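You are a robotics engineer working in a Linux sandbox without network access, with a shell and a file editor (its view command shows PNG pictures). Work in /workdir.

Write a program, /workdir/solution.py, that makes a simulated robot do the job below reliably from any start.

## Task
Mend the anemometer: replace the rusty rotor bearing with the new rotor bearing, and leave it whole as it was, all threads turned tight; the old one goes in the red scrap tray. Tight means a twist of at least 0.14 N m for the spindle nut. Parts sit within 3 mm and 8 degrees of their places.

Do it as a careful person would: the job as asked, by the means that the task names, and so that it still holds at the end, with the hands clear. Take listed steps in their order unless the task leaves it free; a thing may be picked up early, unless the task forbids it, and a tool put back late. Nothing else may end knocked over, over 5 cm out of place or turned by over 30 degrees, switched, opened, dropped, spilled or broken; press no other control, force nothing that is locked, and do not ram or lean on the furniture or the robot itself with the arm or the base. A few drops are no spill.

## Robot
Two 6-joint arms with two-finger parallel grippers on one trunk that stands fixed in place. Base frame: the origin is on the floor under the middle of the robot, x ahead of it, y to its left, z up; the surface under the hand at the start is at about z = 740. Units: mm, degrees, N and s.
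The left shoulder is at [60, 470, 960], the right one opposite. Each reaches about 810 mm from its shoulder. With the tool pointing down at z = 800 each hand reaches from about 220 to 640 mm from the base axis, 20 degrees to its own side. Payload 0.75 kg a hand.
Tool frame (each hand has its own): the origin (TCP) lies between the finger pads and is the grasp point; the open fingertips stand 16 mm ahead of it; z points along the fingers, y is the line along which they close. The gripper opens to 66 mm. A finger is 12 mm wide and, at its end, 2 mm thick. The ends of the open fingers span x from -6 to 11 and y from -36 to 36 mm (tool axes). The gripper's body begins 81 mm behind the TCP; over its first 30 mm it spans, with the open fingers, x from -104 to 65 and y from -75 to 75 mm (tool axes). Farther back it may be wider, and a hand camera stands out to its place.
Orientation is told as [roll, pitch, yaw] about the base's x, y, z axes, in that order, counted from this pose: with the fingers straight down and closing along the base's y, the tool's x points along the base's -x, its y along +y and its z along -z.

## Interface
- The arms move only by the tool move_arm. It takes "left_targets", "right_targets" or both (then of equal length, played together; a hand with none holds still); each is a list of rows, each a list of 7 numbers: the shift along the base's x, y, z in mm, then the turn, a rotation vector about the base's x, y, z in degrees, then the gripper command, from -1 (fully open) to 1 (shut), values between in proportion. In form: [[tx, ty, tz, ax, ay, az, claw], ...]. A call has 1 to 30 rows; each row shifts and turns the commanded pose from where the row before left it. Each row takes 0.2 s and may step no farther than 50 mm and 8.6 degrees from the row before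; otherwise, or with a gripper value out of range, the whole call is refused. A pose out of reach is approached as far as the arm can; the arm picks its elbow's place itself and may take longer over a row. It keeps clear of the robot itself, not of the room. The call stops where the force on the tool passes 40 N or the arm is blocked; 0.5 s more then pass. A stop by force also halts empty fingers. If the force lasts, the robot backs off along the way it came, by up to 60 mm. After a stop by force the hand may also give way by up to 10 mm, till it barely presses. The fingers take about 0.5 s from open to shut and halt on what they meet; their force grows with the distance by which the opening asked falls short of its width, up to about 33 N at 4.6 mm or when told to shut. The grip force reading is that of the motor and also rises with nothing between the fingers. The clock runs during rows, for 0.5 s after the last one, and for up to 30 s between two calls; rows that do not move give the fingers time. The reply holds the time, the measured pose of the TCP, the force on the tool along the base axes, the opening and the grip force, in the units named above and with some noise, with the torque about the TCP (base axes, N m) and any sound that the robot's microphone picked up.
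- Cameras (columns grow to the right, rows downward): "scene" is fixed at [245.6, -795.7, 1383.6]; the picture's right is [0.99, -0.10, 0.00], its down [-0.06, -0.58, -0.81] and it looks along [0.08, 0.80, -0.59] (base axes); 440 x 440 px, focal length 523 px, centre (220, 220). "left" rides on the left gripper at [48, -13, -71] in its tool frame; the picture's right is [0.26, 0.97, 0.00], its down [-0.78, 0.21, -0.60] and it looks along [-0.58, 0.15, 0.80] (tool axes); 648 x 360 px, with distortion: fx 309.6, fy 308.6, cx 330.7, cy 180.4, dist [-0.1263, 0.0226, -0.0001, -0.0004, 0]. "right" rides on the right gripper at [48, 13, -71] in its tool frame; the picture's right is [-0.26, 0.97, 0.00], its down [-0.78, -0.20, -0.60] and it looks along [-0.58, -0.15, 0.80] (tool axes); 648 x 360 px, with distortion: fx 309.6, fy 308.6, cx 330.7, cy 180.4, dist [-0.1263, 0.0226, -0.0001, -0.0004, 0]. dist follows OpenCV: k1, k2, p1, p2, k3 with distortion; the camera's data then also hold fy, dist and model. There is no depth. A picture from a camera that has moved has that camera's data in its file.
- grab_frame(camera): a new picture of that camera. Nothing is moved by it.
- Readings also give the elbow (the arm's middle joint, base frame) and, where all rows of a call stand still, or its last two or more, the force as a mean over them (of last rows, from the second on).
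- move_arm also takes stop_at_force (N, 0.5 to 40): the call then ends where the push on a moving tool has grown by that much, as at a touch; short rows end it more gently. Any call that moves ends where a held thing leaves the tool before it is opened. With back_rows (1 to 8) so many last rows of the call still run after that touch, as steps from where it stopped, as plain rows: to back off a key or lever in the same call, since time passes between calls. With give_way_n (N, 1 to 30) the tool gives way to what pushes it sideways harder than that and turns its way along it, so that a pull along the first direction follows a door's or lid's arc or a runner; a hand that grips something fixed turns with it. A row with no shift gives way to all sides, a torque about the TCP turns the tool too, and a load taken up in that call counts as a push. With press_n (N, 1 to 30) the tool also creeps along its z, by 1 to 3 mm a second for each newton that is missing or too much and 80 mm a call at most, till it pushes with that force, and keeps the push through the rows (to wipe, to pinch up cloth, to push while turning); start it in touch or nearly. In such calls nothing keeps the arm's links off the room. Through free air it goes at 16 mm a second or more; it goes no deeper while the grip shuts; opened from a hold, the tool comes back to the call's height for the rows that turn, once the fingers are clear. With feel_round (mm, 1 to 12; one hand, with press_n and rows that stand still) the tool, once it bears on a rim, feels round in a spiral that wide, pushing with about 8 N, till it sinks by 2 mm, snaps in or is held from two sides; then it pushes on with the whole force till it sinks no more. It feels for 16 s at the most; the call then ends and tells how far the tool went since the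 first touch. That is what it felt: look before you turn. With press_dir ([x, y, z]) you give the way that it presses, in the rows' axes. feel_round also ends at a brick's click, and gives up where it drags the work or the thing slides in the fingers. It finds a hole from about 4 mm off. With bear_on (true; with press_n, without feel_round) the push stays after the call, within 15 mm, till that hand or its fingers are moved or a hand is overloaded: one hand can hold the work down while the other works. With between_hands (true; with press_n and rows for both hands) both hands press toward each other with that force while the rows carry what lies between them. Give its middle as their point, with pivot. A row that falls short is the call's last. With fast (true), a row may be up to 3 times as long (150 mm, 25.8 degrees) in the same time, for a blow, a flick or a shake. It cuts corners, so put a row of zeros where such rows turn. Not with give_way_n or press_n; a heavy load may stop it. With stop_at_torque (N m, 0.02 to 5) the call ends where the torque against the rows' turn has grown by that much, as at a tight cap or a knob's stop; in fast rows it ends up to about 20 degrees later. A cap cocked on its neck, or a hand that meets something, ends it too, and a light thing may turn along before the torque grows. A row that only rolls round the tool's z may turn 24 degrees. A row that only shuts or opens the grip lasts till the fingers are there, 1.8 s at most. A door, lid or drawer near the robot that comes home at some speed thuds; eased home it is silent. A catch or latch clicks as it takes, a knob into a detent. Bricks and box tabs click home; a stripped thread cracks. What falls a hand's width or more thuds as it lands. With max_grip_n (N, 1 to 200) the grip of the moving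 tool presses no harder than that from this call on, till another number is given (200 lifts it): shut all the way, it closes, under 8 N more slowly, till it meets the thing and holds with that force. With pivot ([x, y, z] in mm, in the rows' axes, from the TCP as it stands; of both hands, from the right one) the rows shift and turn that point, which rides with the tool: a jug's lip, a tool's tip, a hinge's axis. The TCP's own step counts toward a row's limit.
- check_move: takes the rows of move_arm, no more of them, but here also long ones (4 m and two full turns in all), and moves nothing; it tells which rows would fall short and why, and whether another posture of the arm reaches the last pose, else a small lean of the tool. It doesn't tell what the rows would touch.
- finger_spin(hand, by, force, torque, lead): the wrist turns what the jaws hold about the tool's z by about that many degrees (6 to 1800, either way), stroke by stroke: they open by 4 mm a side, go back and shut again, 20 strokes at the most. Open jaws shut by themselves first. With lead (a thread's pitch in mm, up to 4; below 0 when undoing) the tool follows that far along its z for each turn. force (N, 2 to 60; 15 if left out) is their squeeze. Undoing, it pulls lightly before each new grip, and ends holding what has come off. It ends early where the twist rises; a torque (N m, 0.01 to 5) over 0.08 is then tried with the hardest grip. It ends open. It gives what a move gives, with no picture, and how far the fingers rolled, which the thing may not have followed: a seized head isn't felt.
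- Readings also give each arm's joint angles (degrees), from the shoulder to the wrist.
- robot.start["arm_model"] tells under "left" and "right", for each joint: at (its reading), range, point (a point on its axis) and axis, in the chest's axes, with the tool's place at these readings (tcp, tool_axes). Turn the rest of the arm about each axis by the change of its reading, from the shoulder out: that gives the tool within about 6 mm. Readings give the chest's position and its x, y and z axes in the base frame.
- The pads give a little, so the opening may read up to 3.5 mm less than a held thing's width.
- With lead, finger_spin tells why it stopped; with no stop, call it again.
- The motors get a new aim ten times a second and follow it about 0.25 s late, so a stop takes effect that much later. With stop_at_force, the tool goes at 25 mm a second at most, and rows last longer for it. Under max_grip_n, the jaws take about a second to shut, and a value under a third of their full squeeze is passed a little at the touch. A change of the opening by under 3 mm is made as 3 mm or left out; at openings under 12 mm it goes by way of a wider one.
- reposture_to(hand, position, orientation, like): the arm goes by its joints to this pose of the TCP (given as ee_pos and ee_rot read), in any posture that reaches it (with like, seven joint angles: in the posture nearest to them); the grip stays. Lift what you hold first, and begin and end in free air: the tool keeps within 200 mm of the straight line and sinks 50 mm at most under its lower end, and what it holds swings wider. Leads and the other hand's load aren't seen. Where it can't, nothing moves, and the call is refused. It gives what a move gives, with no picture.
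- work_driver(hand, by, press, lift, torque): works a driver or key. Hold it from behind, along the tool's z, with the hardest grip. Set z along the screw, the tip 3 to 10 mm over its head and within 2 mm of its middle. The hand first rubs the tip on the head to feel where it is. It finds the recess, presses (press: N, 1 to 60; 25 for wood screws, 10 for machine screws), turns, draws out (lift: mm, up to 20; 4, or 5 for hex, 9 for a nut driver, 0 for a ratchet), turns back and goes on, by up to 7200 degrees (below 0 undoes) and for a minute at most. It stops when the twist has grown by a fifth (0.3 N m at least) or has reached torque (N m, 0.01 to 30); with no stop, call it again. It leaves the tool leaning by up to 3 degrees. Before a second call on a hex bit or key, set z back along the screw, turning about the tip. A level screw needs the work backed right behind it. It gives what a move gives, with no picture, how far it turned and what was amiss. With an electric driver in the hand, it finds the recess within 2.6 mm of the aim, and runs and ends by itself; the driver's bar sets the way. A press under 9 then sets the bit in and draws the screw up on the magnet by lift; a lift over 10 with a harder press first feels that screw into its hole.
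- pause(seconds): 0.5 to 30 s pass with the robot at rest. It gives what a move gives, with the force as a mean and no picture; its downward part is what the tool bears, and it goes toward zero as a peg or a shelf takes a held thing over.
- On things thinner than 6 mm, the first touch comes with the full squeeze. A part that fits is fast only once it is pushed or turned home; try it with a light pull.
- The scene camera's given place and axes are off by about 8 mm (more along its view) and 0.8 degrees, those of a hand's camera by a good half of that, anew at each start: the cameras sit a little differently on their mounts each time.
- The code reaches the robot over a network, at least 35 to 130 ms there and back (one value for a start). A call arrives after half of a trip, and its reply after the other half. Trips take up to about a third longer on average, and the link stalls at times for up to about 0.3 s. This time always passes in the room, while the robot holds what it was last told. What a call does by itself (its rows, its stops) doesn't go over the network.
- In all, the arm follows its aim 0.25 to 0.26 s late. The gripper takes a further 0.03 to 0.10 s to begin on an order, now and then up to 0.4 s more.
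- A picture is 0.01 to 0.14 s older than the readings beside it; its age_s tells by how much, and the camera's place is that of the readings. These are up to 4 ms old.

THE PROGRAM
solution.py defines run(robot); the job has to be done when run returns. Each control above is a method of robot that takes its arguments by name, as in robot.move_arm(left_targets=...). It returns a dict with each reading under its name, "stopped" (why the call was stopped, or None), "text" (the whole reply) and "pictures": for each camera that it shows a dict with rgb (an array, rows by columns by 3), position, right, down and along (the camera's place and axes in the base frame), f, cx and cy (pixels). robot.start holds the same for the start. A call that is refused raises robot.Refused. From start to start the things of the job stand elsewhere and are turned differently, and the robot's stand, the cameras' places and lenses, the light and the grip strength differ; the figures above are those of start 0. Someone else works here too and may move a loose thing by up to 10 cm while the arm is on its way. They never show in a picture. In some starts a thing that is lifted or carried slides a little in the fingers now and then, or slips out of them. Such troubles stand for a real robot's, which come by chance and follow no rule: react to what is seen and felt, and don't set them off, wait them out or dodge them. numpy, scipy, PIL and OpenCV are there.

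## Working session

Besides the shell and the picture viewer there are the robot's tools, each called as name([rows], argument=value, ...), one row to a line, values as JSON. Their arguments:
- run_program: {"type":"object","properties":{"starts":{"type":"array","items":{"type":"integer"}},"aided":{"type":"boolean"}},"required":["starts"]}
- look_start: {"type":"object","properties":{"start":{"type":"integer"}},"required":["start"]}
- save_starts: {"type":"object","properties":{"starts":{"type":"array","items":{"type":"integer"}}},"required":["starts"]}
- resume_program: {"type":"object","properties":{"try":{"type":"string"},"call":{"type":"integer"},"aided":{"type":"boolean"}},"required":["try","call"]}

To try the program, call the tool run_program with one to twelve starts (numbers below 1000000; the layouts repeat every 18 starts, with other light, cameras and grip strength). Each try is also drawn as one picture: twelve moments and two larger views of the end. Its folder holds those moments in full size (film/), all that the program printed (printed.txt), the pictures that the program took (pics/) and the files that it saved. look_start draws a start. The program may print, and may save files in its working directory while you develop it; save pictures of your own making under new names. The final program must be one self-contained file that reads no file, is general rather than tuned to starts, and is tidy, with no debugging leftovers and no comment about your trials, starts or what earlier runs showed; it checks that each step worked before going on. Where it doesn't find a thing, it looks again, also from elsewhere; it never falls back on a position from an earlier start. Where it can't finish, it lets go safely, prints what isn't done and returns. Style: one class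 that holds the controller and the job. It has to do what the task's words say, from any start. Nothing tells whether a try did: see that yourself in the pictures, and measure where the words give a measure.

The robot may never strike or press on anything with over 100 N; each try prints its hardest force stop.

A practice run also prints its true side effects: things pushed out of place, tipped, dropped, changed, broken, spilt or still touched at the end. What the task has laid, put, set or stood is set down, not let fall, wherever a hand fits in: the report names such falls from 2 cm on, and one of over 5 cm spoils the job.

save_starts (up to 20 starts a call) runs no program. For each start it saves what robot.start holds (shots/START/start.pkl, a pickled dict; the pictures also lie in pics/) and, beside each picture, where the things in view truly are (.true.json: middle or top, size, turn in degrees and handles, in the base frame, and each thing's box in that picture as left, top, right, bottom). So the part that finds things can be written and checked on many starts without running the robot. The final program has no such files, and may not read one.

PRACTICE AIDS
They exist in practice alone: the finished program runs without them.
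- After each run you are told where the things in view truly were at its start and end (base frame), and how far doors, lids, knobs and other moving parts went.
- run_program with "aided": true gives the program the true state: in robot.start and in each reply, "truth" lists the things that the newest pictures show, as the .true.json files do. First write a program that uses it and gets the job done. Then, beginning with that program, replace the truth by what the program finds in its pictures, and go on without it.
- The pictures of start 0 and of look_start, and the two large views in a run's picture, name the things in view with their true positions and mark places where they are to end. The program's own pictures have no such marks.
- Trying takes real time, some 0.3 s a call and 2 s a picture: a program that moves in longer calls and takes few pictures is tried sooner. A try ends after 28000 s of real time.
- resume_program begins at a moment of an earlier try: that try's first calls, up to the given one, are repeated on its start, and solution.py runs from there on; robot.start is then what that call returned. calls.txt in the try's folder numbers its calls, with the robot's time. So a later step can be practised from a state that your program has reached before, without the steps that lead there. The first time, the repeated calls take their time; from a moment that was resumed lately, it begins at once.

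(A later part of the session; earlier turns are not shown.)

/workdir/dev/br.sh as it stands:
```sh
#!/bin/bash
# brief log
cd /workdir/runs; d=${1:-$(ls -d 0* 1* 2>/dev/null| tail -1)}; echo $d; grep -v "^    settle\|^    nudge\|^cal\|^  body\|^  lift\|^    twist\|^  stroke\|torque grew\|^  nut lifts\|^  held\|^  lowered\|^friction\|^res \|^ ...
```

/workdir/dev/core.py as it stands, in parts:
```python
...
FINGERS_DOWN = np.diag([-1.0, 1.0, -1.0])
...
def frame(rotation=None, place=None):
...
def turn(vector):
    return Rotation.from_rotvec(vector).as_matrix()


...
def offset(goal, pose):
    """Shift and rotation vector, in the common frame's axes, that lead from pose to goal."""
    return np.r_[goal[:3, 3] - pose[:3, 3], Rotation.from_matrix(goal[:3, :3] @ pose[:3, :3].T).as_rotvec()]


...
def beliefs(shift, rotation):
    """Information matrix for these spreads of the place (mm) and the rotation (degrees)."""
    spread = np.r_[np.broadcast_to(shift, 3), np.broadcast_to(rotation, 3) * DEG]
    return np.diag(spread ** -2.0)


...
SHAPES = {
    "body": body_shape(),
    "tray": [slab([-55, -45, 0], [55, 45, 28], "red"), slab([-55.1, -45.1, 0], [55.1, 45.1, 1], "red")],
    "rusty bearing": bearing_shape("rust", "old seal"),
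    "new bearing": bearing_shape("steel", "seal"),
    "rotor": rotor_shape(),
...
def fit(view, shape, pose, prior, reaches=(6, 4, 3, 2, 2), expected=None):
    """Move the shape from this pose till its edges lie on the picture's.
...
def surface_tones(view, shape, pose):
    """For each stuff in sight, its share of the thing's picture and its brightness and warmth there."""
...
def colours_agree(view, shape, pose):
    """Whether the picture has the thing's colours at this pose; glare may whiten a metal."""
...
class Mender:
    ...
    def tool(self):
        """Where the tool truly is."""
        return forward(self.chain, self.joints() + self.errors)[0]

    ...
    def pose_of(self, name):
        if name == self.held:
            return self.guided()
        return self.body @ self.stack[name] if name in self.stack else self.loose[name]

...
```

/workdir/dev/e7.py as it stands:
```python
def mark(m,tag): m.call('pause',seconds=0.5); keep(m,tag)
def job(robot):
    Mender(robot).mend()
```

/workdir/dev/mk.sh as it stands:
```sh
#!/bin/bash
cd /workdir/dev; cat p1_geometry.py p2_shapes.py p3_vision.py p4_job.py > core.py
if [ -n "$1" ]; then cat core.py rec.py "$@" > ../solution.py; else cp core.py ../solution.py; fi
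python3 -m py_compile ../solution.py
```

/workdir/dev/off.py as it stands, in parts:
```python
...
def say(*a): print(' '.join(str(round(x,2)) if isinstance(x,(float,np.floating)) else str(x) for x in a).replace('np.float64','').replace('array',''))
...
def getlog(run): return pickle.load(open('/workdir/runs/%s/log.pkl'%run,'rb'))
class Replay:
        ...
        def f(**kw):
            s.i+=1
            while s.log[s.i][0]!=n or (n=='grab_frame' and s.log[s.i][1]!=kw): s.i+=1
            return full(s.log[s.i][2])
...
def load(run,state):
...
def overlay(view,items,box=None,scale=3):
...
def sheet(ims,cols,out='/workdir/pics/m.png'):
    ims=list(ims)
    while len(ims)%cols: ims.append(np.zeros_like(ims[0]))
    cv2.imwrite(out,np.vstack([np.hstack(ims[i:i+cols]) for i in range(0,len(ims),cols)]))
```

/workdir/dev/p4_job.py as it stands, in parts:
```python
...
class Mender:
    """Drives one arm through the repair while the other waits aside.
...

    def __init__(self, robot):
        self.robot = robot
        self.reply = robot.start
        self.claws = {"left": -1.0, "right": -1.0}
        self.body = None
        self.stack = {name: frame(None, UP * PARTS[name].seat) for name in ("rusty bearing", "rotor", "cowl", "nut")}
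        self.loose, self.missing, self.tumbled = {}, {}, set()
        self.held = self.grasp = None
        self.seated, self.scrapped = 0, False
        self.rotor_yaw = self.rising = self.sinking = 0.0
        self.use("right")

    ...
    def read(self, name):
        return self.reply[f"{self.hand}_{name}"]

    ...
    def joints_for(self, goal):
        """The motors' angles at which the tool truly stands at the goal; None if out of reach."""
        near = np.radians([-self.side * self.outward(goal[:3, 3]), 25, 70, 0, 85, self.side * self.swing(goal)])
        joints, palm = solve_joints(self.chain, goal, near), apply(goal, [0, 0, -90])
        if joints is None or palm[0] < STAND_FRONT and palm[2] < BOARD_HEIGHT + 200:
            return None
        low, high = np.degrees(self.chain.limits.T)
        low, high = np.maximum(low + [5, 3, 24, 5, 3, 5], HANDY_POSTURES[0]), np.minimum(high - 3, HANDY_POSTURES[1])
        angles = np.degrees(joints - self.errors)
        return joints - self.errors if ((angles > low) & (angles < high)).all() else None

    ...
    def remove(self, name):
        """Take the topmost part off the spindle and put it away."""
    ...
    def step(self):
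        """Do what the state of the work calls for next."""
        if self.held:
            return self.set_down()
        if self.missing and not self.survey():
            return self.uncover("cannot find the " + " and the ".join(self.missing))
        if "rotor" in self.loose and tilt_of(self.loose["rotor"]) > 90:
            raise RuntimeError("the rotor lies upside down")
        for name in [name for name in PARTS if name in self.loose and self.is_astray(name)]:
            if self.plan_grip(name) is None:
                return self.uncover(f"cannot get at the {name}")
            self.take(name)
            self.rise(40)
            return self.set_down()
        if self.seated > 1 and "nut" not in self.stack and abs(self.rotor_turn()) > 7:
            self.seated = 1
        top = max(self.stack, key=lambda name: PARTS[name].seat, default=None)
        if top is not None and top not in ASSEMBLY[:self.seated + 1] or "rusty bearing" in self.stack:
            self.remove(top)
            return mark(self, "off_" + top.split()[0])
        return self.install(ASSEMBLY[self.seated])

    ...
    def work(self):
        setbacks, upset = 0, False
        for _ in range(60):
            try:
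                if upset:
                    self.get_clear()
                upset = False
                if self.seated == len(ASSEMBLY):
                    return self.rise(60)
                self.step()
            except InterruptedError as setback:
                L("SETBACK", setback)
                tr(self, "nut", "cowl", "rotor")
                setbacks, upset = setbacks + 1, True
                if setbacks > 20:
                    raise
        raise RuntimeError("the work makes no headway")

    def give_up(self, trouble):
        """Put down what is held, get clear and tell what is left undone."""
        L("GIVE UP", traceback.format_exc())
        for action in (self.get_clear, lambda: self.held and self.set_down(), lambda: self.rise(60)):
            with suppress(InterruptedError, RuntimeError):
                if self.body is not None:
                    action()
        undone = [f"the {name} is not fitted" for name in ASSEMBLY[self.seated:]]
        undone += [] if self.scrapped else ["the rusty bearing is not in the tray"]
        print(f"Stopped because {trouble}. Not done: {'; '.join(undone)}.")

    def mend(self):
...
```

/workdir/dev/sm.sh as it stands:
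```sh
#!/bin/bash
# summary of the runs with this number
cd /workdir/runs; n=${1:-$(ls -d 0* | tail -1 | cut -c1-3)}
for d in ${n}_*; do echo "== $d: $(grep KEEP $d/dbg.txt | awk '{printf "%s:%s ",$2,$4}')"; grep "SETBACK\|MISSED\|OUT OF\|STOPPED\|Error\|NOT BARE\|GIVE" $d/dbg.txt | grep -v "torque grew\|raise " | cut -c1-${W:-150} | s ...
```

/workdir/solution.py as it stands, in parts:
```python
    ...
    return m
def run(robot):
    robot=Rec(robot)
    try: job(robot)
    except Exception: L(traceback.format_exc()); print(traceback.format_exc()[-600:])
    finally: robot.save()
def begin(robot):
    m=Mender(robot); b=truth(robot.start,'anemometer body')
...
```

```bash
cd /workdir/dev; cat > clean.py <<'E'
"""build ../solution.py without the logging"""
import re,ast,subprocess
src=''.join(open(f).read() for f in ('p1_geometry.py','p2_shapes.py','p3_vision.py','p4_job.py'))
out=[]
for line in src.split('\n'):
    s=line.strip()
    if re.match(r'(L|tr|keep|mark)\(',s) or re.match(r'if .*: L\(',s): continue
    if s.startswith('return mark('): line=line[:line.index('return')]+'return None'
    out.append(line)
src='\n'.join(out).rstrip()+'\n\n\ndef run(robot):\n    Mender(robot).mend()\n'
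src=src.replace('except InterruptedError as setback:','except InterruptedError:')
src=re.sub(r'self\.remove\(top\)\n\s+return None','return self.remove(top)',src)
tree=ast.parse(src)
open('../solution.py','w').write(src); open('final.txt','w').write(src)
names={n.id for n in ast.walk(tree) if isinstance(n,ast.Name)}
print('leftover',names&{'L','U','tr','keep','mark','traceback'})
import collections
loads=collections.Counter([n.id for n in ast.walk(tree) if isinstance(n,ast.Name) and isinstance(n.ctx,ast.Load)]+[n.attr for n in ast.walk(tree) if isinstance(n,ast.Attribute) and isinstance(n.ctx,ast.Load)])
for n in ast.walk(tree):
    if isinstance(n,ast.FunctionDef):
        if not loads[n.name] and n.name not in('run','__init__'): print('unused def',n.name)
        st={m.id for m in ast.walk(n) if isinstance(m,ast.Name) and isinstance(m.ctx,ast.Store)}|{a.arg for a in n.args.args}
        ld={m.id for m in ast.walk(n) if isinstance(m,ast.Name) and isinstance(m.ctx,ast.Load)}
        if st-ld-{'_'}: print('unused in',n.name,st-ld-{'_'})
for n in tree.body:
    if isinstance(n,ast.Assign) and not loads[n.targets[0].id]: print('unused const',n.targets[0].id)
    if isinstance(n,(ast.Import,ast.ImportFrom)):
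        for a in n.names:
            if not loads[a.asname or a.name]: print('unused import',a.name)
for k,l in enumerate(src.split('\n')):
    if len(l)>120: print('long',k+1,len(l))
print(len(src.split('\n')),'lines')
E
python3 clean.py; ./mk.sh e7.py
```

```text
leftover set()
unused def at_height
unused in fit_fingers {'self'}
1782 lines
```

run_program(starts=[3,4,6,7,8,9], aided=true)

```text
start 3: the program ran to its end; ended at 785 s after 590 calls; force stops 0; side effects: none; picture: runs/043_start3/film.png
truly, at the start (base frame, mm): new rotor bearing middle [341.0, -169.0, 757.0], turned 69.0 degrees; cup rotor middle [447.0, -79.0, 836.0], turned -90.0 degrees; rain cowl middle [450.0, -60.0, 853.0], turned -90.0 degrees; spindle nut middle [450.0, -60.0, 870.0], turned -90.0 degrees; rusty rotor bearing middle [450.0, -60.0, 819.0], turned -90.0 degrees; red scrap tray inside top [472.0, -237.0, 754.0], turned -94.0 degrees; scrap tray middle [472.0, -237.0, 764.0], turned -94.0 degrees; anemometer body middle [450.0, -60.0, 811.0], turned -90.0 degrees; anemometer kit board middle [420.0, -60.0, 749.0], turned -90.0 degrees; anemometer leaflet middle [698.0, -155.0, 873.0], turned -90.0 degrees
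truly, at the end (base frame, mm): new rotor bearing middle [449.0, -60.0, 819.0], turned 70.0 degrees; cup rotor middle [447.0, -79.0, 836.0], turned -89.0 degrees; rain cowl middle [450.0, -60.0, 853.0], turned -98.0 degrees; spindle nut middle [449.0, -60.0, 870.0], turned 121.0 degrees; red scrap tray inside top [472.0, -237.0, 754.0], turned -94.0 degrees; anemometer body middle [449.0, -60.0, 811.0], turned -90.0 degrees; anemometer kit board middle [420.0, -60.0, 749.0], turned -90.0 degrees; scrap tray middle [472.0, -237.0, 764.0], turned -94.0 degrees; anemometer leaflet middle [698.0, -155.0, 873.0], turned -90.0 degrees
The anemometer has its new bearing, the nut is tight and the rusty bearing is in the tray.

start 4: the program ran to its end; ended at 863 s after 653 calls; force stops 0; side effects: none; picture: runs/043_start4/film.png
truly, at the start (base frame, mm): new rotor bearing middle [326.0, -186.0, 757.0], turned 165.0 degrees; cup rotor middle [447.0, -79.0, 836.0], turned -90.0 degrees; rain cowl middle [450.0, -60.0, 853.0], turned -90.0 degrees; spindle nut middle [450.0, -60.0, 870.0], turned -90.0 degrees; rusty rotor bearing middle [450.0, -60.0, 819.0], turned -90.0 degrees; red scrap tray inside top [490.0, -320.0, 754.0], turned -90.0 degrees; anemometer body middle [450.0, -60.0, 811.0], turned -90.0 degrees; anemometer kit board middle [420.0, -60.0, 749.0], turned -90.0 degrees; scrap tray middle [490.0, -320.0, 764.0], turned -90.0 degrees; anemometer leaflet middle [726.0, -188.0, 873.0], turned -84.0 degrees
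truly, at the end (base frame, mm): new rotor bearing middle [450.0, -60.0, 819.0], turned 163.0 degrees; cup rotor middle [436.0, -47.0, 836.0], turned 149.0 degrees; rain cowl middle [451.0, -60.0, 853.0], turned -27.0 degrees; spindle nut middle [450.0, -60.0, 870.0], turned 145.0 degrees; rusty rotor bearing middle [489.0, -320.0, 761.0], turned -135.0 degrees; red scrap tray inside top [490.0, -320.0, 754.0], turned -90.0 degrees; anemometer body middle [450.0, -60.0, 811.0], turned -91.0 degrees; anemometer kit board middle [420.0, -60.0, 749.0], turned -90.0 degrees; anemometer leaflet middle [726.0, -188.0, 873.0], turned -84.0 degrees; scrap tray middle [490.0, -320.0, 764.0], turned -90.0 degrees
The anemometer has its new bearing, the nut is tight and the rusty bearing is in the tray.

start 6: the program ran to its end; ended at 909 s after 644 calls; force stops 0; side effects: none; picture: runs/043_start6/film.png
truly, at the start (base frame, mm): new rotor bearing middle [286.0, -246.0, 757.0], turned -102.0 degrees; cup rotor middle [397.0, -129.0, 836.0], turned -90.0 degrees; rain cowl middle [400.0, -110.0, 853.0], turned -90.0 degrees; spindle nut middle [400.0, -110.0, 870.0], turned -90.0 degrees; rusty rotor bearing middle [400.0, -110.0, 819.0], turned -90.0 degrees; red scrap tray inside top [437.0, -278.0, 754.0], turned -69.0 degrees; anemometer body middle [400.0, -110.0, 811.0], turned -90.0 degrees; anemometer kit board middle [370.0, -110.0, 749.0], turned -90.0 degrees; scrap tray middle [437.0, -278.0, 764.0], turned -69.0 degrees; anemometer leaflet middle [680.0, -215.0, 873.0], turned -96.0 degrees
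truly, at the end (base frame, mm): cup rotor middle [395.0, -129.0, 836.0], turned -92.0 degrees; rain cowl middle [400.0, -110.0, 853.0], turned -92.0 degrees; spindle nut middle [400.0, -110.0, 870.0], turned 121.0 degrees; rusty rotor bearing middle [438.0, -278.0, 761.0], turned -117.0 degrees; red scrap tray inside top [437.0, -278.0, 754.0], turned -69.0 degrees; anemometer body middle [400.0, -110.0, 811.0], turned -91.0 degrees; anemometer kit board middle [370.0, -110.0, 749.0], turned -90.0 degrees; scrap tray middle [437.0, -278.0, 764.0], turned -69.0 degrees; anemometer leaflet middle [680.0, -215.0, 873.0], turned -96.0 degrees; orange t-shirt middle [582.0, 413.0, 784.0], its own corners (two of the hem, then the upper outer ends) [[574.0, 507.0, 744.0], [602.0, 403.0, 742.0], [454.0, 494.0, 752.0], [642.0, 482.0, 741.0]], the middle of its top edge [550.0, 303.0, 744.0], 12% lying open
The anemometer has its new bearing, the nut is tight and the rusty bearing is in the tray.

start 7: the program ran to its end; ended at 828 s after 625 calls; force stops 0; side effects: none; picture: runs/043_start7/film.png
truly, at the start (base frame, mm): new rotor bearing middle [323.0, -190.0, 757.0], turned 112.0 degrees; cup rotor middle [447.0, -79.0, 836.0], turned -90.0 degrees; rain cowl middle [450.0, -60.0, 853.0], turned -90.0 degrees; spindle nut middle [450.0, -60.0, 870.0], turned -90.0 degrees; rusty rotor bearing middle [450.0, -60.0, 819.0], turned -90.0 degrees; red scrap tray inside top [417.0, -301.0, 754.0], turned -160.0 degrees; anemometer body middle [450.0, -60.0, 811.0], turned -90.0 degrees; anemometer kit board middle [420.0, -60.0, 749.0], turned -90.0 degrees; scrap tray middle [417.0, -301.0, 764.0], turned -160.0 degrees
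truly, at the end (base frame, mm): new rotor bearing middle [450.0, -60.0, 819.0], turned 110.0 degrees; cup rotor middle [447.0, -79.0, 836.0], turned -90.0 degrees; rain cowl middle [450.0, -61.0, 853.0], turned -90.0 degrees; spindle nut middle [450.0, -60.0, 870.0], turned 144.0 degrees; rusty rotor bearing middle [416.0, -301.0, 761.0], turned -26.0 degrees; red scrap tray inside top [417.0, -301.0, 754.0], turned -160.0 degrees; anemometer body middle [450.0, -60.0, 811.0], turned -89.0 degrees; anemometer kit board middle [420.0, -60.0, 749.0], turned -90.0 degrees; anemometer leaflet middle [730.0, -57.0, 873.0], turned -85.0 degrees; scrap tray middle [417.0, -301.0, 764.0], turned -160.0 degrees
The anemometer has its new bearing, the nut is tight and the rusty bearing is in the tray.

start 8: the program ran to its end; ended at 766 s after 568 calls; force stops 0; side effects: none; picture: runs/043_start8/film.png
truly, at the start (base frame, mm): new rotor bearing middle [306.0, -212.0, 757.0], turned -164.0 degrees; cup rotor middle [447.0, -79.0, 836.0], turned -90.0 degrees; rain cowl middle [450.0, -60.0, 853.0], turned -90.0 degrees; spindle nut middle [450.0, -60.0, 870.0], turned -90.0 degrees; rusty rotor bearing middle [450.0, -60.0, 819.0], turned -90.0 degrees; red scrap tray inside top [459.0, -226.0, 754.0], turned -93.0 degrees; anemometer body middle [450.0, -60.0, 811.0], turned -90.0 degrees; anemometer kit board middle [420.0, -60.0, 749.0], turned -90.0 degrees; scrap tray middle [459.0, -226.0, 764.0], turned -93.0 degrees
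truly, at the end (base frame, mm): new rotor bearing middle [451.0, -60.0, 819.0], turned -163.0 degrees; cup rotor middle [448.0, -79.0, 836.0], turned -86.0 degrees; rain cowl middle [450.0, -60.0, 853.0], turned 134.0 degrees; spindle nut middle [450.0, -60.0, 870.0], turned 125.0 degrees; rusty rotor bearing middle [457.0, -227.0, 761.0], turned -147.0 degrees; red scrap tray inside top [459.0, -226.0, 754.0], turned -93.0 degrees; anemometer body middle [450.0, -60.0, 811.0], turned -90.0 degrees; anemometer kit board middle [420.0, -60.0, 749.0], turned -90.0 degrees; scrap tray middle [459.0, -226.0, 764.0], turned -93.0 degrees; anemometer leaflet middle [724.0, -123.0, 873.0], turned -92.0 degrees
The anemometer has its new bearing, the nut is tight and the rusty bearing is in the tray.

start 9: the program ran to its end; ended at 736 s after 586 calls; force stops 0; side effects: none; picture: runs/043_start9/film.png
truly, at the start (base frame, mm): new rotor bearing middle [363.0, -172.0, 757.0], turned -54.0 degrees; cup rotor middle [447.0, -79.0, 836.0], turned -90.0 degrees; rain cowl middle [450.0, -60.0, 853.0], turned -90.0 degrees; spindle nut middle [450.0, -60.0, 870.0], turned -90.0 degrees; rusty rotor bearing middle [450.0, -60.0, 819.0], turned -90.0 degrees; red scrap tray inside top [463.0, -247.0, 754.0], turned 96.0 degrees; anemometer body middle [450.0, -60.0, 811.0], turned -90.0 degrees; anemometer kit board middle [420.0, -60.0, 749.0], turned -90.0 degrees; scrap tray middle [463.0, -247.0, 764.0], turned 96.0 degrees
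truly, at the end (base frame, mm): new rotor bearing middle [451.0, -59.0, 819.0], turned -52.0 degrees; cup rotor middle [447.0, -79.0, 836.0], turned -90.0 degrees; rain cowl middle [450.0, -60.0, 853.0], turned -89.0 degrees; spindle nut middle [339.0, -145.0, 760.0], turned 126.0 degrees; rusty rotor bearing middle [462.0, -247.0, 761.0], turned -129.0 degrees; red scrap tray inside top [463.0, -247.0, 754.0], turned 96.0 degrees; anemometer kit board middle [420.0, -60.0, 749.0], turned -90.0 degrees; anemometer body middle [450.0, -59.0, 811.0], turned -89.0 degrees; scrap tray middle [463.0, -247.0, 764.0], turned 96.0 degrees; anemometer leaflet middle [718.0, -126.0, 873.0], turned -90.0 degrees
Stopped because a place is out of the arm's reach. Not done: the nut is not fitted.
```

```bash
cd /workdir/dev; ./sm.sh 043; ./br.sh 043_start9 | tail -32
```

```text
== 043_start3: ready:41 off_nut:121 off_cowl:166 off_rotor:219 off_rusty:321 on_new:394 on_rotor:448 on_cowl:502 on_nut:589 
== 043_start4: ready:41 off_nut:139 off_cowl:181 off_rotor:236 off_rusty:351 on_new:432 on_rotor:510 on_cowl:564 on_nut:652 
  #446 move_arm STOPPED stopped in row 7 (right hand): the held thing left the tool; the commanded pose is now the measured one
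SETBACK the rotor slipped out of the fingers
SETBACK the rotor cannot be seen on the spindle
== 043_start6: ready:41 off_nut:120 off_cowl:173 off_rotor:255 off_rusty:378 on_new:451 on_rotor:511 on_cowl:561 on_nut:643 
SETBACK the rotor cannot be seen on the spindle
== 043_start7: ready:41 off_nut:126 off_cowl:169 off_rotor:225 off_rusty:352 on_new:422 on_rotor:478 on_cowl:527 on_nut:624 
== 043_start8: ready:41 off_nut:117 off_rotor:200 off_rusty:301 on_new:378 on_rotor:435 on_cowl:490 on_nut:567 
  #144 move_arm STOPPED stopped in row 4 (right hand): the held thing left the tool; the commanded pose is now the measured one
SETBACK the cowl slipped out of the fingers
== 043_start9: ready:41 off_nut:129 off_cowl:174 off_rotor:224 off_rusty:322 on_new:390 on_rotor:442 on_cowl:491 
OUT OF REACH , approached as far as the arm can: row 23 (row 23: the arm is stretched; short by 7.0 mm and 3.0 degrees)
SETBACK the arm was stopped on its way
SETBACK the nut is no longer in its place
GIVE UP Traceback (most recent call last):
RuntimeError: a place is out of the arm's reach
  File "solution.py", line 1804, in mend
    self.work()
    ~~~~~~~~~^^
  File "solution.py", line 1776, in work
    self.step()
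    ~~~~~~~~~^^
  File "solution.py", line 1757, in step
    return self.install(ASSEMBLY[self.seated])
           ~~~~~~~~~~~~^^^^^^^^^^^^^^^^^^^^^^^
  File "solution.py", line 1704, in install
    self.thread_on()
    ~~~~~~~~~~~~~~^^
  File "solution.py", line 1635, in thread_on
    axis = self.line_up(yaw, spin(140 * attempt) @ [1.2 * (attempt > 1), 0, 0])
  File "solution.py", line 1611, in line_up
    self.travel(self.axis(SPINDLE_TOP + 24, yaw) @ inverse(self.grasp))
    ~~~~~~~~~~~^^^^^^^^^^^^^^^^^^^^^^^^^^^^^^^^^^^^^^^^^^^^^^^^^^^^^^^^
  File "solution.py", line 875, in travel
    return self.go(*map(self.within_reach, [self.aloft(start), *crossing, self.aloft(goal)]), goal)
           ~~~~~~~^^^^^^^^^^^^^^^^^^^^^^^^^^^^^^^^^^^^^^^^^^^^^^^^^^^^^^^^^^^^^^^^^^^^^^^^^^^^^^^^^
  File "solution.py", line 858, in go
    more, joints = self.steps_to(joints, goal, pace)
                   ~~~~~~~~~~~~~^^^^^^^^^^^^^^^^^^^^
  File "solution.py", line 848, in steps_to
    raise RuntimeError("a place is out of the arm's reach")
RuntimeError: a place is out of the arm's reach

  loose nut 14 board 0.93 1.00 [-110.5   -82.05   13.81] tilt 0 to -135
  loose nut 14 board 0.94 1.00 [-110.51  -82.05   13.8 ] tilt 0 to -125
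  loose nut 14 board 0.43 1.00 [-110.53  -81.65   12.83] tilt 180 to 77
  loose nut 14 board 0.54 1.00 [-110.49  -83.78   17.34] tilt 49 to -86
   T spindle nut [339.0, -145.0, 760.0] yaw 126.0 tilt 0 [750.0, 770.0]
```

```bash
cd /workdir/dev; ./br.sh 043_start9 | sed -n '/on_cowl/,/GIVE UP/p'; echo; ./br.sh 043_start4 | sed -n '/on_new/,/on_rotor/p';  grep -n "on spindle\|body\|SETBACK\|ALIGN" ../runs/043_start6/dbg.txt | grep -B8 -A8 SETBACK | cut -c1-200 | sed 's/np.float64//g; s/array//g'
```

```text
KEEP on_cowl call 491
  grip nut cost 0.9 (30, 'lean', 0)
  loose nut 14 board 0.87 1.00 [-132.87  -50.92   13.81] tilt 0 to -36
  grip nut cost 0.0 (30, 'lean', 0)
OUT OF REACH , approached as far as the arm can: row 23 (row 23: the arm is stretched; short by 7.0 mm and 3.0 degrees)
right joints allow a turn about the tool's 
SETBACK the arm was stopped on its way
   T new rotor bearing [451.0, -59.0, 819.0] yaw -52.0 tilt 0 [812.0, 826.0]
   T cup rotor [447.0, -79.0, 836.0] yaw -90.0 tilt 0 [815.0, 857.0]
   T rain cowl [450.0, -60.0, 853.0] yaw -89.0 tilt 0 [846.0, 860.0]
   T spindle nut [458.0, -49.0, 930.0] yaw 136.0 tilt 3 [919.0, 941.0]
   T rusty rotor bearing [462.0, -247.0, 761.0] yaw -129.0 tilt 0 [754.0, 768.0]
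  loose nut 14 board 0.96 1.00 [-111.12  -81.45   14.12] tilt 0 to -132
   T spindle nut [338.0, -144.0, 760.0] yaw 63.0 tilt 0 [750.0, 770.0]
  grip nut cost 1.66 (-15, 'lean', 0)
SETBACK the nut is no longer in its place
   T new rotor bearing [451.0, -59.0, 819.0] yaw -52.0 tilt 0 [812.0, 826.0]
   T cup rotor [447.0, -79.0, 836.0] yaw -90.0 tilt 0 [815.0, 857.0]
   T rain cowl [450.0, -60.0, 853.0] yaw -89.0 tilt 0 [846.0, 860.0]
   T spindle nut [408.0, -161.0, 760.0] yaw 73.0 tilt 0 [750.0, 770.0]
   T rusty rotor bearing [462.0, -247.0, 761.0] yaw -129.0 tilt 0 [754.0, 768.0]
  loose nut 280 board 0.87 0.83 [-41.87 -99.7   13.54] tilt 1 to -132
  loose nut 14 board 0.87 0.83 [-41.92 -99.69  13.61] tilt 1 to -134
  loose nut 14 board 0.67 0.87 [-37.51 -99.75   6.19] tilt 179 to 32
  loose nut 14 board 0.63 0.87 [ -42.8  -100.45   14.98] tilt 57 to -110
  grip nut cost 9.01 (-60, 'lean', 24)
  grip nut cost 9.01 (-60, 'lean', 24)
  loose nut 14 board 0.81 1.00 [-39.98 -99.57  14.5 ] tilt 1 to 161
  grip nut cost 8.34 (-60, 'lean', 24)
  loose nut 14 board 0.78 1.00 [-81.84 -99.82  13.69] tilt 0 to 133
   T spindle nut [367.0, -162.0, 760.0] yaw 76.0 tilt 0 [750.0, 770.0]
  grip nut cost 2.85 (15, 'lean', 8)
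  loose nut 14 board 0.94 1.00 [-82.5  -99.45  13.58] tilt 0 to 83
  loose nut 14 board 0.94 1.00 [-82.5  -99.44  13.57] tilt 0 to 76
  loose nut 14 board 0.52 1.00 [-82.24 -99.16  12.5 ] tilt 179 to 48
  grip nut cost 2.4 (15, 'lean', 8)
GIVE UP Traceback (most recent call last):

KEEP on_new call 432
  grip rotor cost 1.77 (59, 'lean', 0)
  loose rotor 14 board 0.68 0.65 [ -99.79 -208.61   19.98] tilt 0 to -161
  grip rotor cost 0.0 (59, 'lean', 0)
  #446 move_arm STOPPED stopped in row 7 (right hand): the held thing left the tool; the commanded pose is now the measured one
SETBACK the rotor slipped out of the fingers
   T new rotor bearing [450.0, -59.0, 819.0] yaw 165.0 tilt 0 [812.0, 826.0]
   T cup rotor [336.0, -258.0, 771.0] yaw 150.0 tilt 0 [750.0, 792.0]
   T rain cowl [490.0, -219.0, 757.0] yaw -66.0 tilt 0 [750.0, 764.0]
   T spindle nut [332.0, -110.0, 760.0] yaw 47.0 tilt 0 [750.0, 770.0]
   T rusty rotor bearing [489.0, -320.0, 761.0] yaw -135.0 tilt 0 [754.0, 768.0]
  loose rotor 280 board 0.87 0.95 [ -99.11 -210.43   18.46] tilt 0 to 165
  loose rotor 14 board 0.87 0.95 [ -99.11 -210.43   18.45] tilt 0 to 166
  grip rotor cost 1.61 (54, 'lean', 0)
  loose rotor 14 board 0.65 0.49 [ -99.31 -210.35   20.02] tilt 0 to -116
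  loose rotor 14 board 0.65 0.49 [ -99.31 -210.35   20.01] tilt 0 to -116
  grip rotor cost 0.0 (54, 'lean', 0)
   T new rotor bearing [450.0, -59.0, 819.0] yaw 165.0 tilt 0 [812.0, 826.0]
   T cup rotor [435.0, -49.0, 881.0] yaw 150.0 tilt 2 [856.0, 906.0]
   T rusty rotor bearing [489.0, -320.0, 761.0] yaw -135.0 tilt 0 [754.0, 768.0]
SETBACK the rotor cannot be seen on the spindle
   T new rotor bearing [451.0, -59.0, 819.0] yaw 165.0 tilt 0 [812.0, 826.0]
   T cup rotor [436.0, -47.0, 836.0] yaw 150.0 tilt 0 [815.0, 857.0]
   T rain cowl [490.0, -219.0, 757.0] yaw -66.0 tilt 0 [750.0, 764.0]
   T spindle nut [332.0, -110.0, 760.0] yaw 47.0 tilt 0 [750.0, 770.0]
   T rusty rotor bearing [489.0, -320.0, 761.0] yaw -135.0 tilt 0 [754.0, 768.0]
KEEP on_rotor call 510
370:  body 0.93 0.79 [ 0.25 -0.21  0.12 -0.3   0.23  0.  ]
371:  on spindle new bearing ((0.88), (1.0), ([   0.67,    0.75,  105.73,    0.13,   -0.32, -133.11]))
402:  body 0.88 0.8 [-0.15  0.1  -0.28 -0.32  0.33  0.06]
403:  on spindle new bearing ((0.79), (1.0), ([   0.43,    0.35,   62.05,   -0.54,   -1.52, -133.09]))
419:  body 0.92 0.51 [-0.2  -0.    0.15 -0.45  0.29  0.03]
429:   T anemometer body [400.0, -110.0, 811.0] yaw -89.0 tilt 0 [750.0, 871.0]
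450:  body 0.84 0.55 [ 0.16  0.18 -0.12 -0.02 -0.1  -0.05]
451:  on spindle rotor None
452:SETBACK the rotor cannot be seen on the spindle
458:  body 0.57 0.84 [-0.09  0.01  0.22 -0.15  0.    0.02]
459:  on spindle rotor ((0.91), (0.88), ([-0.2 , -0.06, 75.31, -0.03,  0.53, 29.98]))
460:  body 0.84 0.74 [ 0.35 -0.13 -0.01 -0.03 -0.01  0.04]
461:  on spindle rotor ((0.86), (0.84), ([-0.13, -0.09, 75.48, -0.29,  0.33, 29.84]))
462:  body 0.85 0.79 [-0.38 -0.03 -0.38 -0.05  0.02  0.01]
463:  on spindle rotor ((0.84), (0.88), ([-0.06, -0.02, 75.55, -0.1 ,  0.35, 29.88]))
481:  body 0.84 0.55 [ 0.05  0.32  0.    0.09 -0.04  0.04]
488:   T anemometer body [400.0, -110.0, 811.0] yaw -89.0 tilt 0 [750.0, 871.0]
```

```bash
cd /workdir/dev; cat off.py; python3 - <<'E'
import pickle,numpy as np
np.set_printoptions(precision=1,suppress=True,linewidth=170)
log=pickle.load(open('/workdir/runs/043_start9/log.pkl','rb'))
for k in range(490,512):
    n,kw,r=log[k]
    if 'right_ee_pos' in r: print(k,n,len(kw.get('right_targets',[])),r['right_ee_pos'],r['right_ee_rot'],r['right_joint angles'], 'OUT' if 'out of reach' in r['text'] else '')
print(log[0][2]['arm_model']['right']['range'])
E
grep "^res\|^cal res" ../runs/043_start9/dbg.txt | tail -2
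```

```text
"""offline helpers: replay a run's log, rebuild views"""
import pickle,sys,time,traceback
import core
from core import *
np.set_printoptions(precision=2,suppress=True,linewidth=190)
U=core.U=np.array([1,1,1,57.3,57.3,57.3])
def say(*a): print(' '.join(str(round(x,2)) if isinstance(x,(float,np.floating)) else str(x) for x in a).replace('np.float64','').replace('array',''))
core.L=say
for n in('keep','mark','tr'): setattr(core,n,lambda *a:None)
def dec(p): return {**p,'rgb':cv2.imdecode(p['rgb'],1)[...,::-1]}
def full(r): return {**r,'pictures':{c:dec(p) for c,p in r['pictures'].items()}}
def getlog(run): return pickle.load(open('/workdir/runs/%s/log.pkl'%run,'rb'))
class Replay:
    """gives the logged replies in order; pictures by their turn"""
    class Refused(Exception): pass
    def __init__(s,run): s.log=getlog(run); s.start=full(s.log[0][2]); s.i=0
    def __getattr__(s,n):
        def f(**kw):
            s.i+=1
            while s.log[s.i][0]!=n or (n=='grab_frame' and s.log[s.i][1]!=kw): s.i+=1
            return full(s.log[s.i][2])
        return f
def load(run,state):
    log=getlog(run)
    m=Mender.__new__(Mender); m.missing={}; m.tumbled=set(); m.seated=0; m.scrapped=False; vars(m).update(pickle.load(open('/workdir/runs/%s.pkl'%state,'rb')))
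    views=[]
    for i,(n,kw,r) in enumerate(log):
        if m.hand+'_ee_pos' in r: m.reply=r
        if n=='grab_frame' and kw['camera']==m.hand:
            v=make_view(dec(r['pictures'][m.hand])); v.joints,v.opening=m.joints(),m.read('gripper_width'); v.i=i; v.raw=dec(r['pictures'][m.hand])['rgb']; v.truth=r.get('truth')
            views.append(m.placed(v))
    return m,views
def overlay(view,items,box=None,scale=3):
    raw=view.raw if hasattr(view,'raw') else np.uint8(np.clip(view.rgb,0,255))
    im=cv2.resize(np.ascontiguousarray(raw[...,::-1]),None,fx=scale,fy=scale,interpolation=cv2.INTER_CUBIC)
    allp=[]
    for k,(shape,pose) in enumerate(items):
        e=edges_for(view,shape,pose,1.0); px=pixels_of(view,apply(pose,e.points)); ok=in_sight(view,px); allp.append(px[ok])
        for p in px[ok]: cv2.circle(im,tuple(np.int32((p+0.5)*scale-0.5+0.5)),1,[(0,255,0),(255,0,255),(0,255,255)][k%3],-1)
    if box:
        c=np.vstack(allp[:1]).mean(0)*scale; w,h=box; x=int(np.clip(c[0]-w/2,0,im.shape[1]-w)); y=int(np.clip(c[1]-h/2,0,im.shape[0]-h)); im=im[y:y+h,x:x+w]
    return im
def sheet(ims,cols,out='/workdir/pics/m.png'):
    ims=list(ims)
    while len(ims)%cols: ims.append(np.zeros_like(ims[0]))
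    cv2.imwrite(out,np.vstack([np.hstack(ims[i:i+cols]) for i in range(0,len(ims),cols)]))
491 pause 0 [456.4, -64.5, 904.1] [-2.0, 3.0, 49.7] [46.4, 54.0, 0.0, 33.0, -2.2, 95.9, -3.5] 
492 move_arm 14 [322.5, -118.7, 814.6] [0.2, 2.8, 88.4] [53.9, 30.4, 0.0, 95.2, -1.8, 56.8, -33.6] 
493 move_arm 3 [321.9, -118.7, 813.7] [0.2, 2.8, 88.4] [53.9, 30.5, 0.0, 95.3, -1.7, 56.7, -33.5] 
494 pause 0 [321.8, -118.8, 813.5] [0.2, 2.8, 88.4] [53.9, 30.5, 0.0, 95.4, -1.7, 56.7, -33.5] 
496 move_arm 5 [320.9, -118.7, 775.4] [0.1, 3.2, 89.0] [54.2, 34.9, 0.0, 96.1, -2.3, 51.7, -33.4] 
497 move_arm 2 [320.5, -119.2, 771.6] [-0.1, 2.8, 89.1] [54.2, 35.1, 0.0, 96.8, -2.2, 50.4, -33.5] 
498 move_arm 3 [320.4, -119.3, 771.4] [-0.1, 2.8, 89.1] [54.2, 35.1, 0.0, 96.8, -2.2, 50.4, -33.5] 
499 move_arm 4 [316.5, -125.2, 795.8] [1.0, 4.4, 89.2] [54.2, 32.1, 0.0, 96.6, -2.1, 55.5, -33.8] 
500 move_arm 25 [450.6, -63.9, 920.2] [3.4, -4.9, -169.5] [46.1, 61.3, 0.0, 15.7, 0.1, 108.9, -144.6] OUT
502 move_arm 4 [450.1, -65.0, 948.7] [0.5, -0.9, -168.9] [46.0, 50.4, 0.0, 31.4, 0.1, 99.3, -145.1] 
503 move_arm 17 [345.7, -146.8, 916.5] [0.1, 6.3, 113.9] [51.1, 20.4, 0.0, 90.1, -5.9, 72.6, -60.9] 
504 pause 0 [345.4, -146.8, 916.1] [0.3, 6.3, 113.9] [51.1, 20.5, 0.0, 90.1, -5.8, 72.6, -60.9] 
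506 move_arm 4 [344.6, -149.2, 818.1] [1.9, 2.6, 113.8] [49.2, 28.8, 0.0, 97.4, -1.9, 56.7, -63.6] 
507 move_arm 3 [342.6, -149.5, 790.6] [2.1, 2.6, 114.1] [49.3, 31.8, 0.0, 98.4, -1.9, 52.8, -63.6] 
508 move_arm 2 [342.5, -149.0, 785.7] [2.0, 2.5, 114.1] [49.3, 32.3, 0.0, 98.6, -1.9, 52.0, -63.6] 
509 move_arm 2 [342.4, -149.2, 781.2] [2.0, 2.5, 114.1] [49.3, 32.9, 0.0, 98.7, -1.9, 51.4, -63.7] 
510 move_arm 2 [341.5, -150.1, 776.5] [2.0, 2.5, 114.2] [49.3, 33.3, 0.0, 99.0, -1.9, 50.6, -63.7] 
511 move_arm 2 [341.6, -150.0, 774.0] [2.0, 2.5, 114.2] [49.3, 33.6, 0.0, 99.1, -1.9, 50.2, -63.7] 
[[-175.0, 175.0], [-104.0, 70.0], [0.0, 0.0], [2.0, 178.0], [-175.0, 175.0], [-105.0, 126.0], [-175.0, 175.0]]
cal res 0.74
res [-0.   -0.11 -0.84  2.25 -1.98  3.25] [ 1.12 -2.66 -4.16  0.07 -0.05 -0.25] [454.46 -53.17 755.13] rotor 30.02
```

```bash
cd /workdir/dev; cat > t31.py <<'E'
from off import *
for run in ['043_start9','043_start3','043_start6']:
    log=getlog(run); aim=None; out=[]
    def rp(r): return frame(Rotation.from_euler('xyz',r['right_ee_rot'],degrees=True).as_matrix()@FINGERS_DOWN,r['right_ee_pos'])
    for k,(n,kw,r) in enumerate(log):
        if n=='reposture_to': aim=frame(Rotation.from_euler('xyz',kw['orientation'],degrees=True).as_matrix()@FINGERS_DOWN,kw['position'])
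        if n=='move_arm' and aim is not None and 'right_targets' in kw:
            rows=np.array(kw['right_targets']); before=offset(aim,rp(last))*U
            for s in rows: aim=frame(turn(np.radians(s[3:6]))@aim[:3,:3],aim[:3,3]+s[:3])
            if r['stopped'] or 'out of reach' in r['text']: aim=rp(r); last=r; continue
            if np.linalg.norm(rows[:,:3],axis=1).sum()>120 and len(rows)<30: out.append((k,before,offset(aim,rp(r))*U,r['right_ee_pos']))
        if 'right_ee_pos' in r: last=r
    a=np.array([o[2] for o in out]); b=np.array([o[1] for o in out]); print(run,len(a),'after',a.mean(0),a.std(0),'before',b.mean(0),b.std(0))
    if run.endswith('9'):
        for o in out[8:30]: print(o[0],o[1],o[2],o[3])
E
python3 t31.py
```

```text
043_start9 25 after [ 0.71  0.68  2.14  1.23 -0.9   0.54] [ 1.89  1.17 13.67  0.88  1.18  0.51] before [ 3.59  2.74 11.62  1.69 -1.64  0.34] [ 3.44  2.   11.66  0.95  0.87  0.46]
225 [ 8.03  2.91 10.21  0.66 -1.42  0.21] [ 2.47  0.79 12.75  1.   -0.83  0.62] [460.2, -62.3, 866.8]
299 [ 3.63  2.44 27.29  1.85 -1.77  0.77] [ 1.89  1.17  8.22  0.42 -0.7   0.87] [469.6, -250.2, 911.3]
323 [ 8.93  3.52 19.23  0.88 -1.88  1.02] [ 2.46  1.1   2.05  0.51 -0.46  1.06] [372.8, -175.5, 825.4]
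331 [ 7.09  6.17 17.28  1.25 -1.48  0.86] [ 1.01  2.42 25.28  1.94 -1.92  1.16] [461.0, -60.5, 906.1]
391 [ 2.55  4.24 20.25  1.38 -1.14  0.84] [ 3.29 -0.75  2.    0.26 -0.28  0.86] [351.6, -319.7, 840.5]
399 [ 9.06  2.98 13.58  0.72 -1.76  0.56] [ 3.8   3.14 29.51  2.63 -2.1   1.37] [460.8, -62.6, 901.9]
443 [ 2.34  2.17 26.69  1.65 -1.73  0.9 ] [ 0.87  0.12  3.9  -0.13 -0.07  1.11] [500.3, -359.8, 828.5]
452 [10.54  1.67 20.14  0.66 -2.25  0.81] [ 1.62  0.26  8.81  0.77 -0.71  1.03] [463.7, -63.5, 923.6]
492 [ 2.17  3.03 11.87  0.77 -0.8   1.1 ] [ 1.11  2.15  5.4   0.51 -0.22  1.25] [322.5, -118.7, 814.6]
503 [ 0.54  0.76 10.41  0.75 -0.75 -0.1 ] [ -1.16  -0.05 -14.28   1.64   1.8   -0.46] [345.7, -146.8, 916.5]
521 [ 3.11  4.92 -1.77  2.89  0.64 -0.41] [ -1.37   0.38 -16.55   2.8   -0.97  -0.03] [348.2, -145.3, 823.5]
528 [ 3.09  5.68  0.43  4.04 -2.06 -0.36] [-2.68 -1.58 -9.07  2.6  -2.68 -0.3 ] [292.4, -192.9, 975.0]
531 [-2.48 -1.38 -9.07  2.6  -2.68 -0.3 ] [ -1.65   0.37 -16.18   1.02  -2.74   0.76] [396.7, -162.4, 813.8]
541 [ 4.14  5.88  1.61  2.65 -3.74  0.54] [ -2.47   0.94 -16.17   1.49  -2.56  -0.03] [378.0, -162.8, 906.8]
544 [ -2.47   0.94 -15.67   1.49  -2.56  -0.03] [ -0.99   1.33 -14.88   1.44  -2.67   1.11] [373.6, -167.2, 816.1]
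557 [ 0.21  2.2  -4.58  2.16 -3.03  0.56] [ -1.66   0.26 -16.98   3.05   0.13   0.03] [368.7, -170.1, 819.0]
570 [ 3.38  4.53 -0.19  3.85 -1.41 -0.36] [ -1.66   0.32 -15.11   1.78   1.71  -0.15] [349.1, -143.5, 905.5]
043_start3 18 after [ 0.4   0.96  7.09  0.8  -0.84  0.03] [1.39 1.34 6.11 0.46 0.38 0.17] before [ 4.25  3.52 17.41  1.47 -1.69  0.08] [2.47 2.11 5.64 0.59 0.42 0.18]
043_start6 19 after [ 0.97  1.54  4.98  0.58 -0.57  0.3 ] [1.29 1.5  4.   0.4  0.25 0.2 ] before [ 4.37  4.28 16.74  1.44 -1.53  0.22] [3.09 2.47 6.7  0.7  0.58 0.18]
```

```bash
cd /workdir/dev; ./mk.sh e7.py; cat > t32.py <<'E'
from off import *
ims=[]
for run,lo,hi in (('043_start6',451,511),('043_start4',432,510)):
    m,views=load(run,run+'/state_on_rotor')
    for v in views:
        if lo<v.i<=hi:
            pose=m.pose_of('rotor'); f=fit(v,SHAPES['rotor'],pose,beliefs([1,1,6],[4,4,10]))
            say(run,v.i,v.tool[:3,3]-m.body[:3,3],f.match,f.shown,colours_agree(v,SHAPES['rotor'],f.pose),surface_tones(v,SHAPES['rotor'],f.pose))
            if v.i>hi-14: ims.append(overlay(v,[(SHAPES['rotor'],f.pose)],scale=1))
sheet(ims,2)
E
python3 t32.py
```

```text
043_start6 455 [-99.08  85.69  87.06] 0.07 0.16 False {}
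043_start6 468 [  1.59   3.56 166.2 ] 0.1 0.7 False {'black': ((0.5723684210526315), np.float32(116.42603), np.float32(1.5607488)), 'bore': ((0.02631578947368421), np.float32(54.476517), np.float32(-9.243406)), 'black top': ((0.40131578947368424), np.float32(54.337994), np.float32(-1.1227516))}
043_start6 482 [ -0.03   2.85 130.6 ] 0.17 0.45 False {'black': ((0.46296296296296297), np.float32(114.106674), np.float32(0.49320412)), 'bore': ((0.037037037037037035), np.float32(32.668488), np.float32(-0.7283294)), 'black top': ((0.5), np.float32(36.772102), np.float32(-1.1658195))}
043_start6 498 [ -2.62  -1.66 124.16] 0.74 0.43 True {'black': ((0.32978723404255317), np.float32(54.325775), np.float32(-0.31155622)), 'bore': ((0.0425531914893617), np.float32(31.28174), np.float32(0.46228445)), 'black top': ((0.6276595744680851), np.float32(51.89669), np.float32(0.07568909))}
043_start6 504 [ -3.13  -4.91 180.15] 0.91 0.88 True {'black': ((0.746031746031746), np.float32(59.663067), np.float32(-1.5810709)), 'bore': ((0.023809523809523808), np.float32(34.843605), np.float32(-1.5114223)), 'black top': ((0.23015873015873015), np.float32(79.310684), np.float32(-2.3003657))}
043_start6 507 [  0.88   2.37 154.18] 0.85 0.84 True {'black': ((0.7149321266968326), np.float32(60.15751), np.float32(-0.79101264)), 'bore': ((0.01809954751131222), np.float32(38.067814), np.float32(-1.0152022)), 'black top': ((0.2669683257918552), np.float32(74.7304), np.float32(-1.2642325))}
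043_start6 510 [ -0.15   0.54 137.31] 0.84 0.88 True {'black': ((0.767175572519084), np.float32(58.07694), np.float32(-0.5748971)), 'bore': ((0.015267175572519083), np.float32(36.116486), np.float32(-0.593047)), 'black top': ((0.21755725190839695), np.float32(71.57582), np.float32(-1.12186))}
043_start4 436 [ -94.15 -203.6    94.98] 0.0 0.0 False {}
043_start4 452 [-166.62 -134.39  218.78] 0.04 0.09 False {'black': ((1.0), np.float32(125.51669), np.float32(-0.86806303))}
043_start4 456 [ -98.17 -208.45   79.02] 0.0 0.0 False {}
043_start4 467 [  1.89   3.97 164.11] 0.13 0.6 False {'black': ((0.47244094488188976), np.float32(116.74218), np.float32(1.6228215)), 'bore': ((0.03937007874015748), np.float32(49.338028), np.float32(-0.99847454)), 'black top': ((0.4881889763779528), np.float32(54.29625), np.float32(-0.17062777))}
043_start4 479 [  0.53   1.42 130.1 ] 0.19 0.39 True {'black': ((0.24390243902439024), np.float32(69.76877), np.float32(2.3934574)), 'bore': ((0.06097560975609756), np.float32(32.499386), np.float32(0.12478548)), 'black top': ((0.6951219512195121), np.float32(38.64895), np.float32(-0.49121475))}
043_start4 497 [ -0.6   -0.13 126.92] 0.78 0.42 True {'black': ((0.27906976744186046), np.float32(58.26503), np.float32(0.3576882)), 'bore': ((0.06976744186046512), np.float32(36.8003), np.float32(0.22333005)), 'black top': ((0.6511627906976745), np.float32(61.869095), np.float32(0.40403464))}
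043_start4 503 [ -5.87  -8.47 169.45] 0.93 0.91 True {'black': ((0.7683823529411765), np.float32(61.194798), np.float32(0.021576464)), 'bore': ((0.01838235294117647), np.float32(42.89083), np.float32(-1.1543655)), 'black top': ((0.21323529411764705), np.float32(83.98526), np.float32(-0.015104711))}
043_start4 506 [  2.46   4.72 153.93] 0.85 0.78 True {'black': ((0.6049382716049383), np.float32(60.84717), np.float32(0.5223521)), 'bore': ((0.024691358024691357), np.float32(43.68329), np.float32(-0.08585397)), 'black top': ((0.37037037037037035), np.float32(77.82776), np.float32(0.40182078))}
043_start4 509 [  3.45   1.48 138.16] 0.89 0.82 True {'black': ((0.6683937823834197), np.float32(56.53521), np.float32(0.81456184)), 'bore': ((0.031088082901554404), np.float32(40.63305), np.float32(-1.5589359)), 'black top': ((0.3005181347150259), np.float32(71.92619), np.float32(0.45838356))}
```

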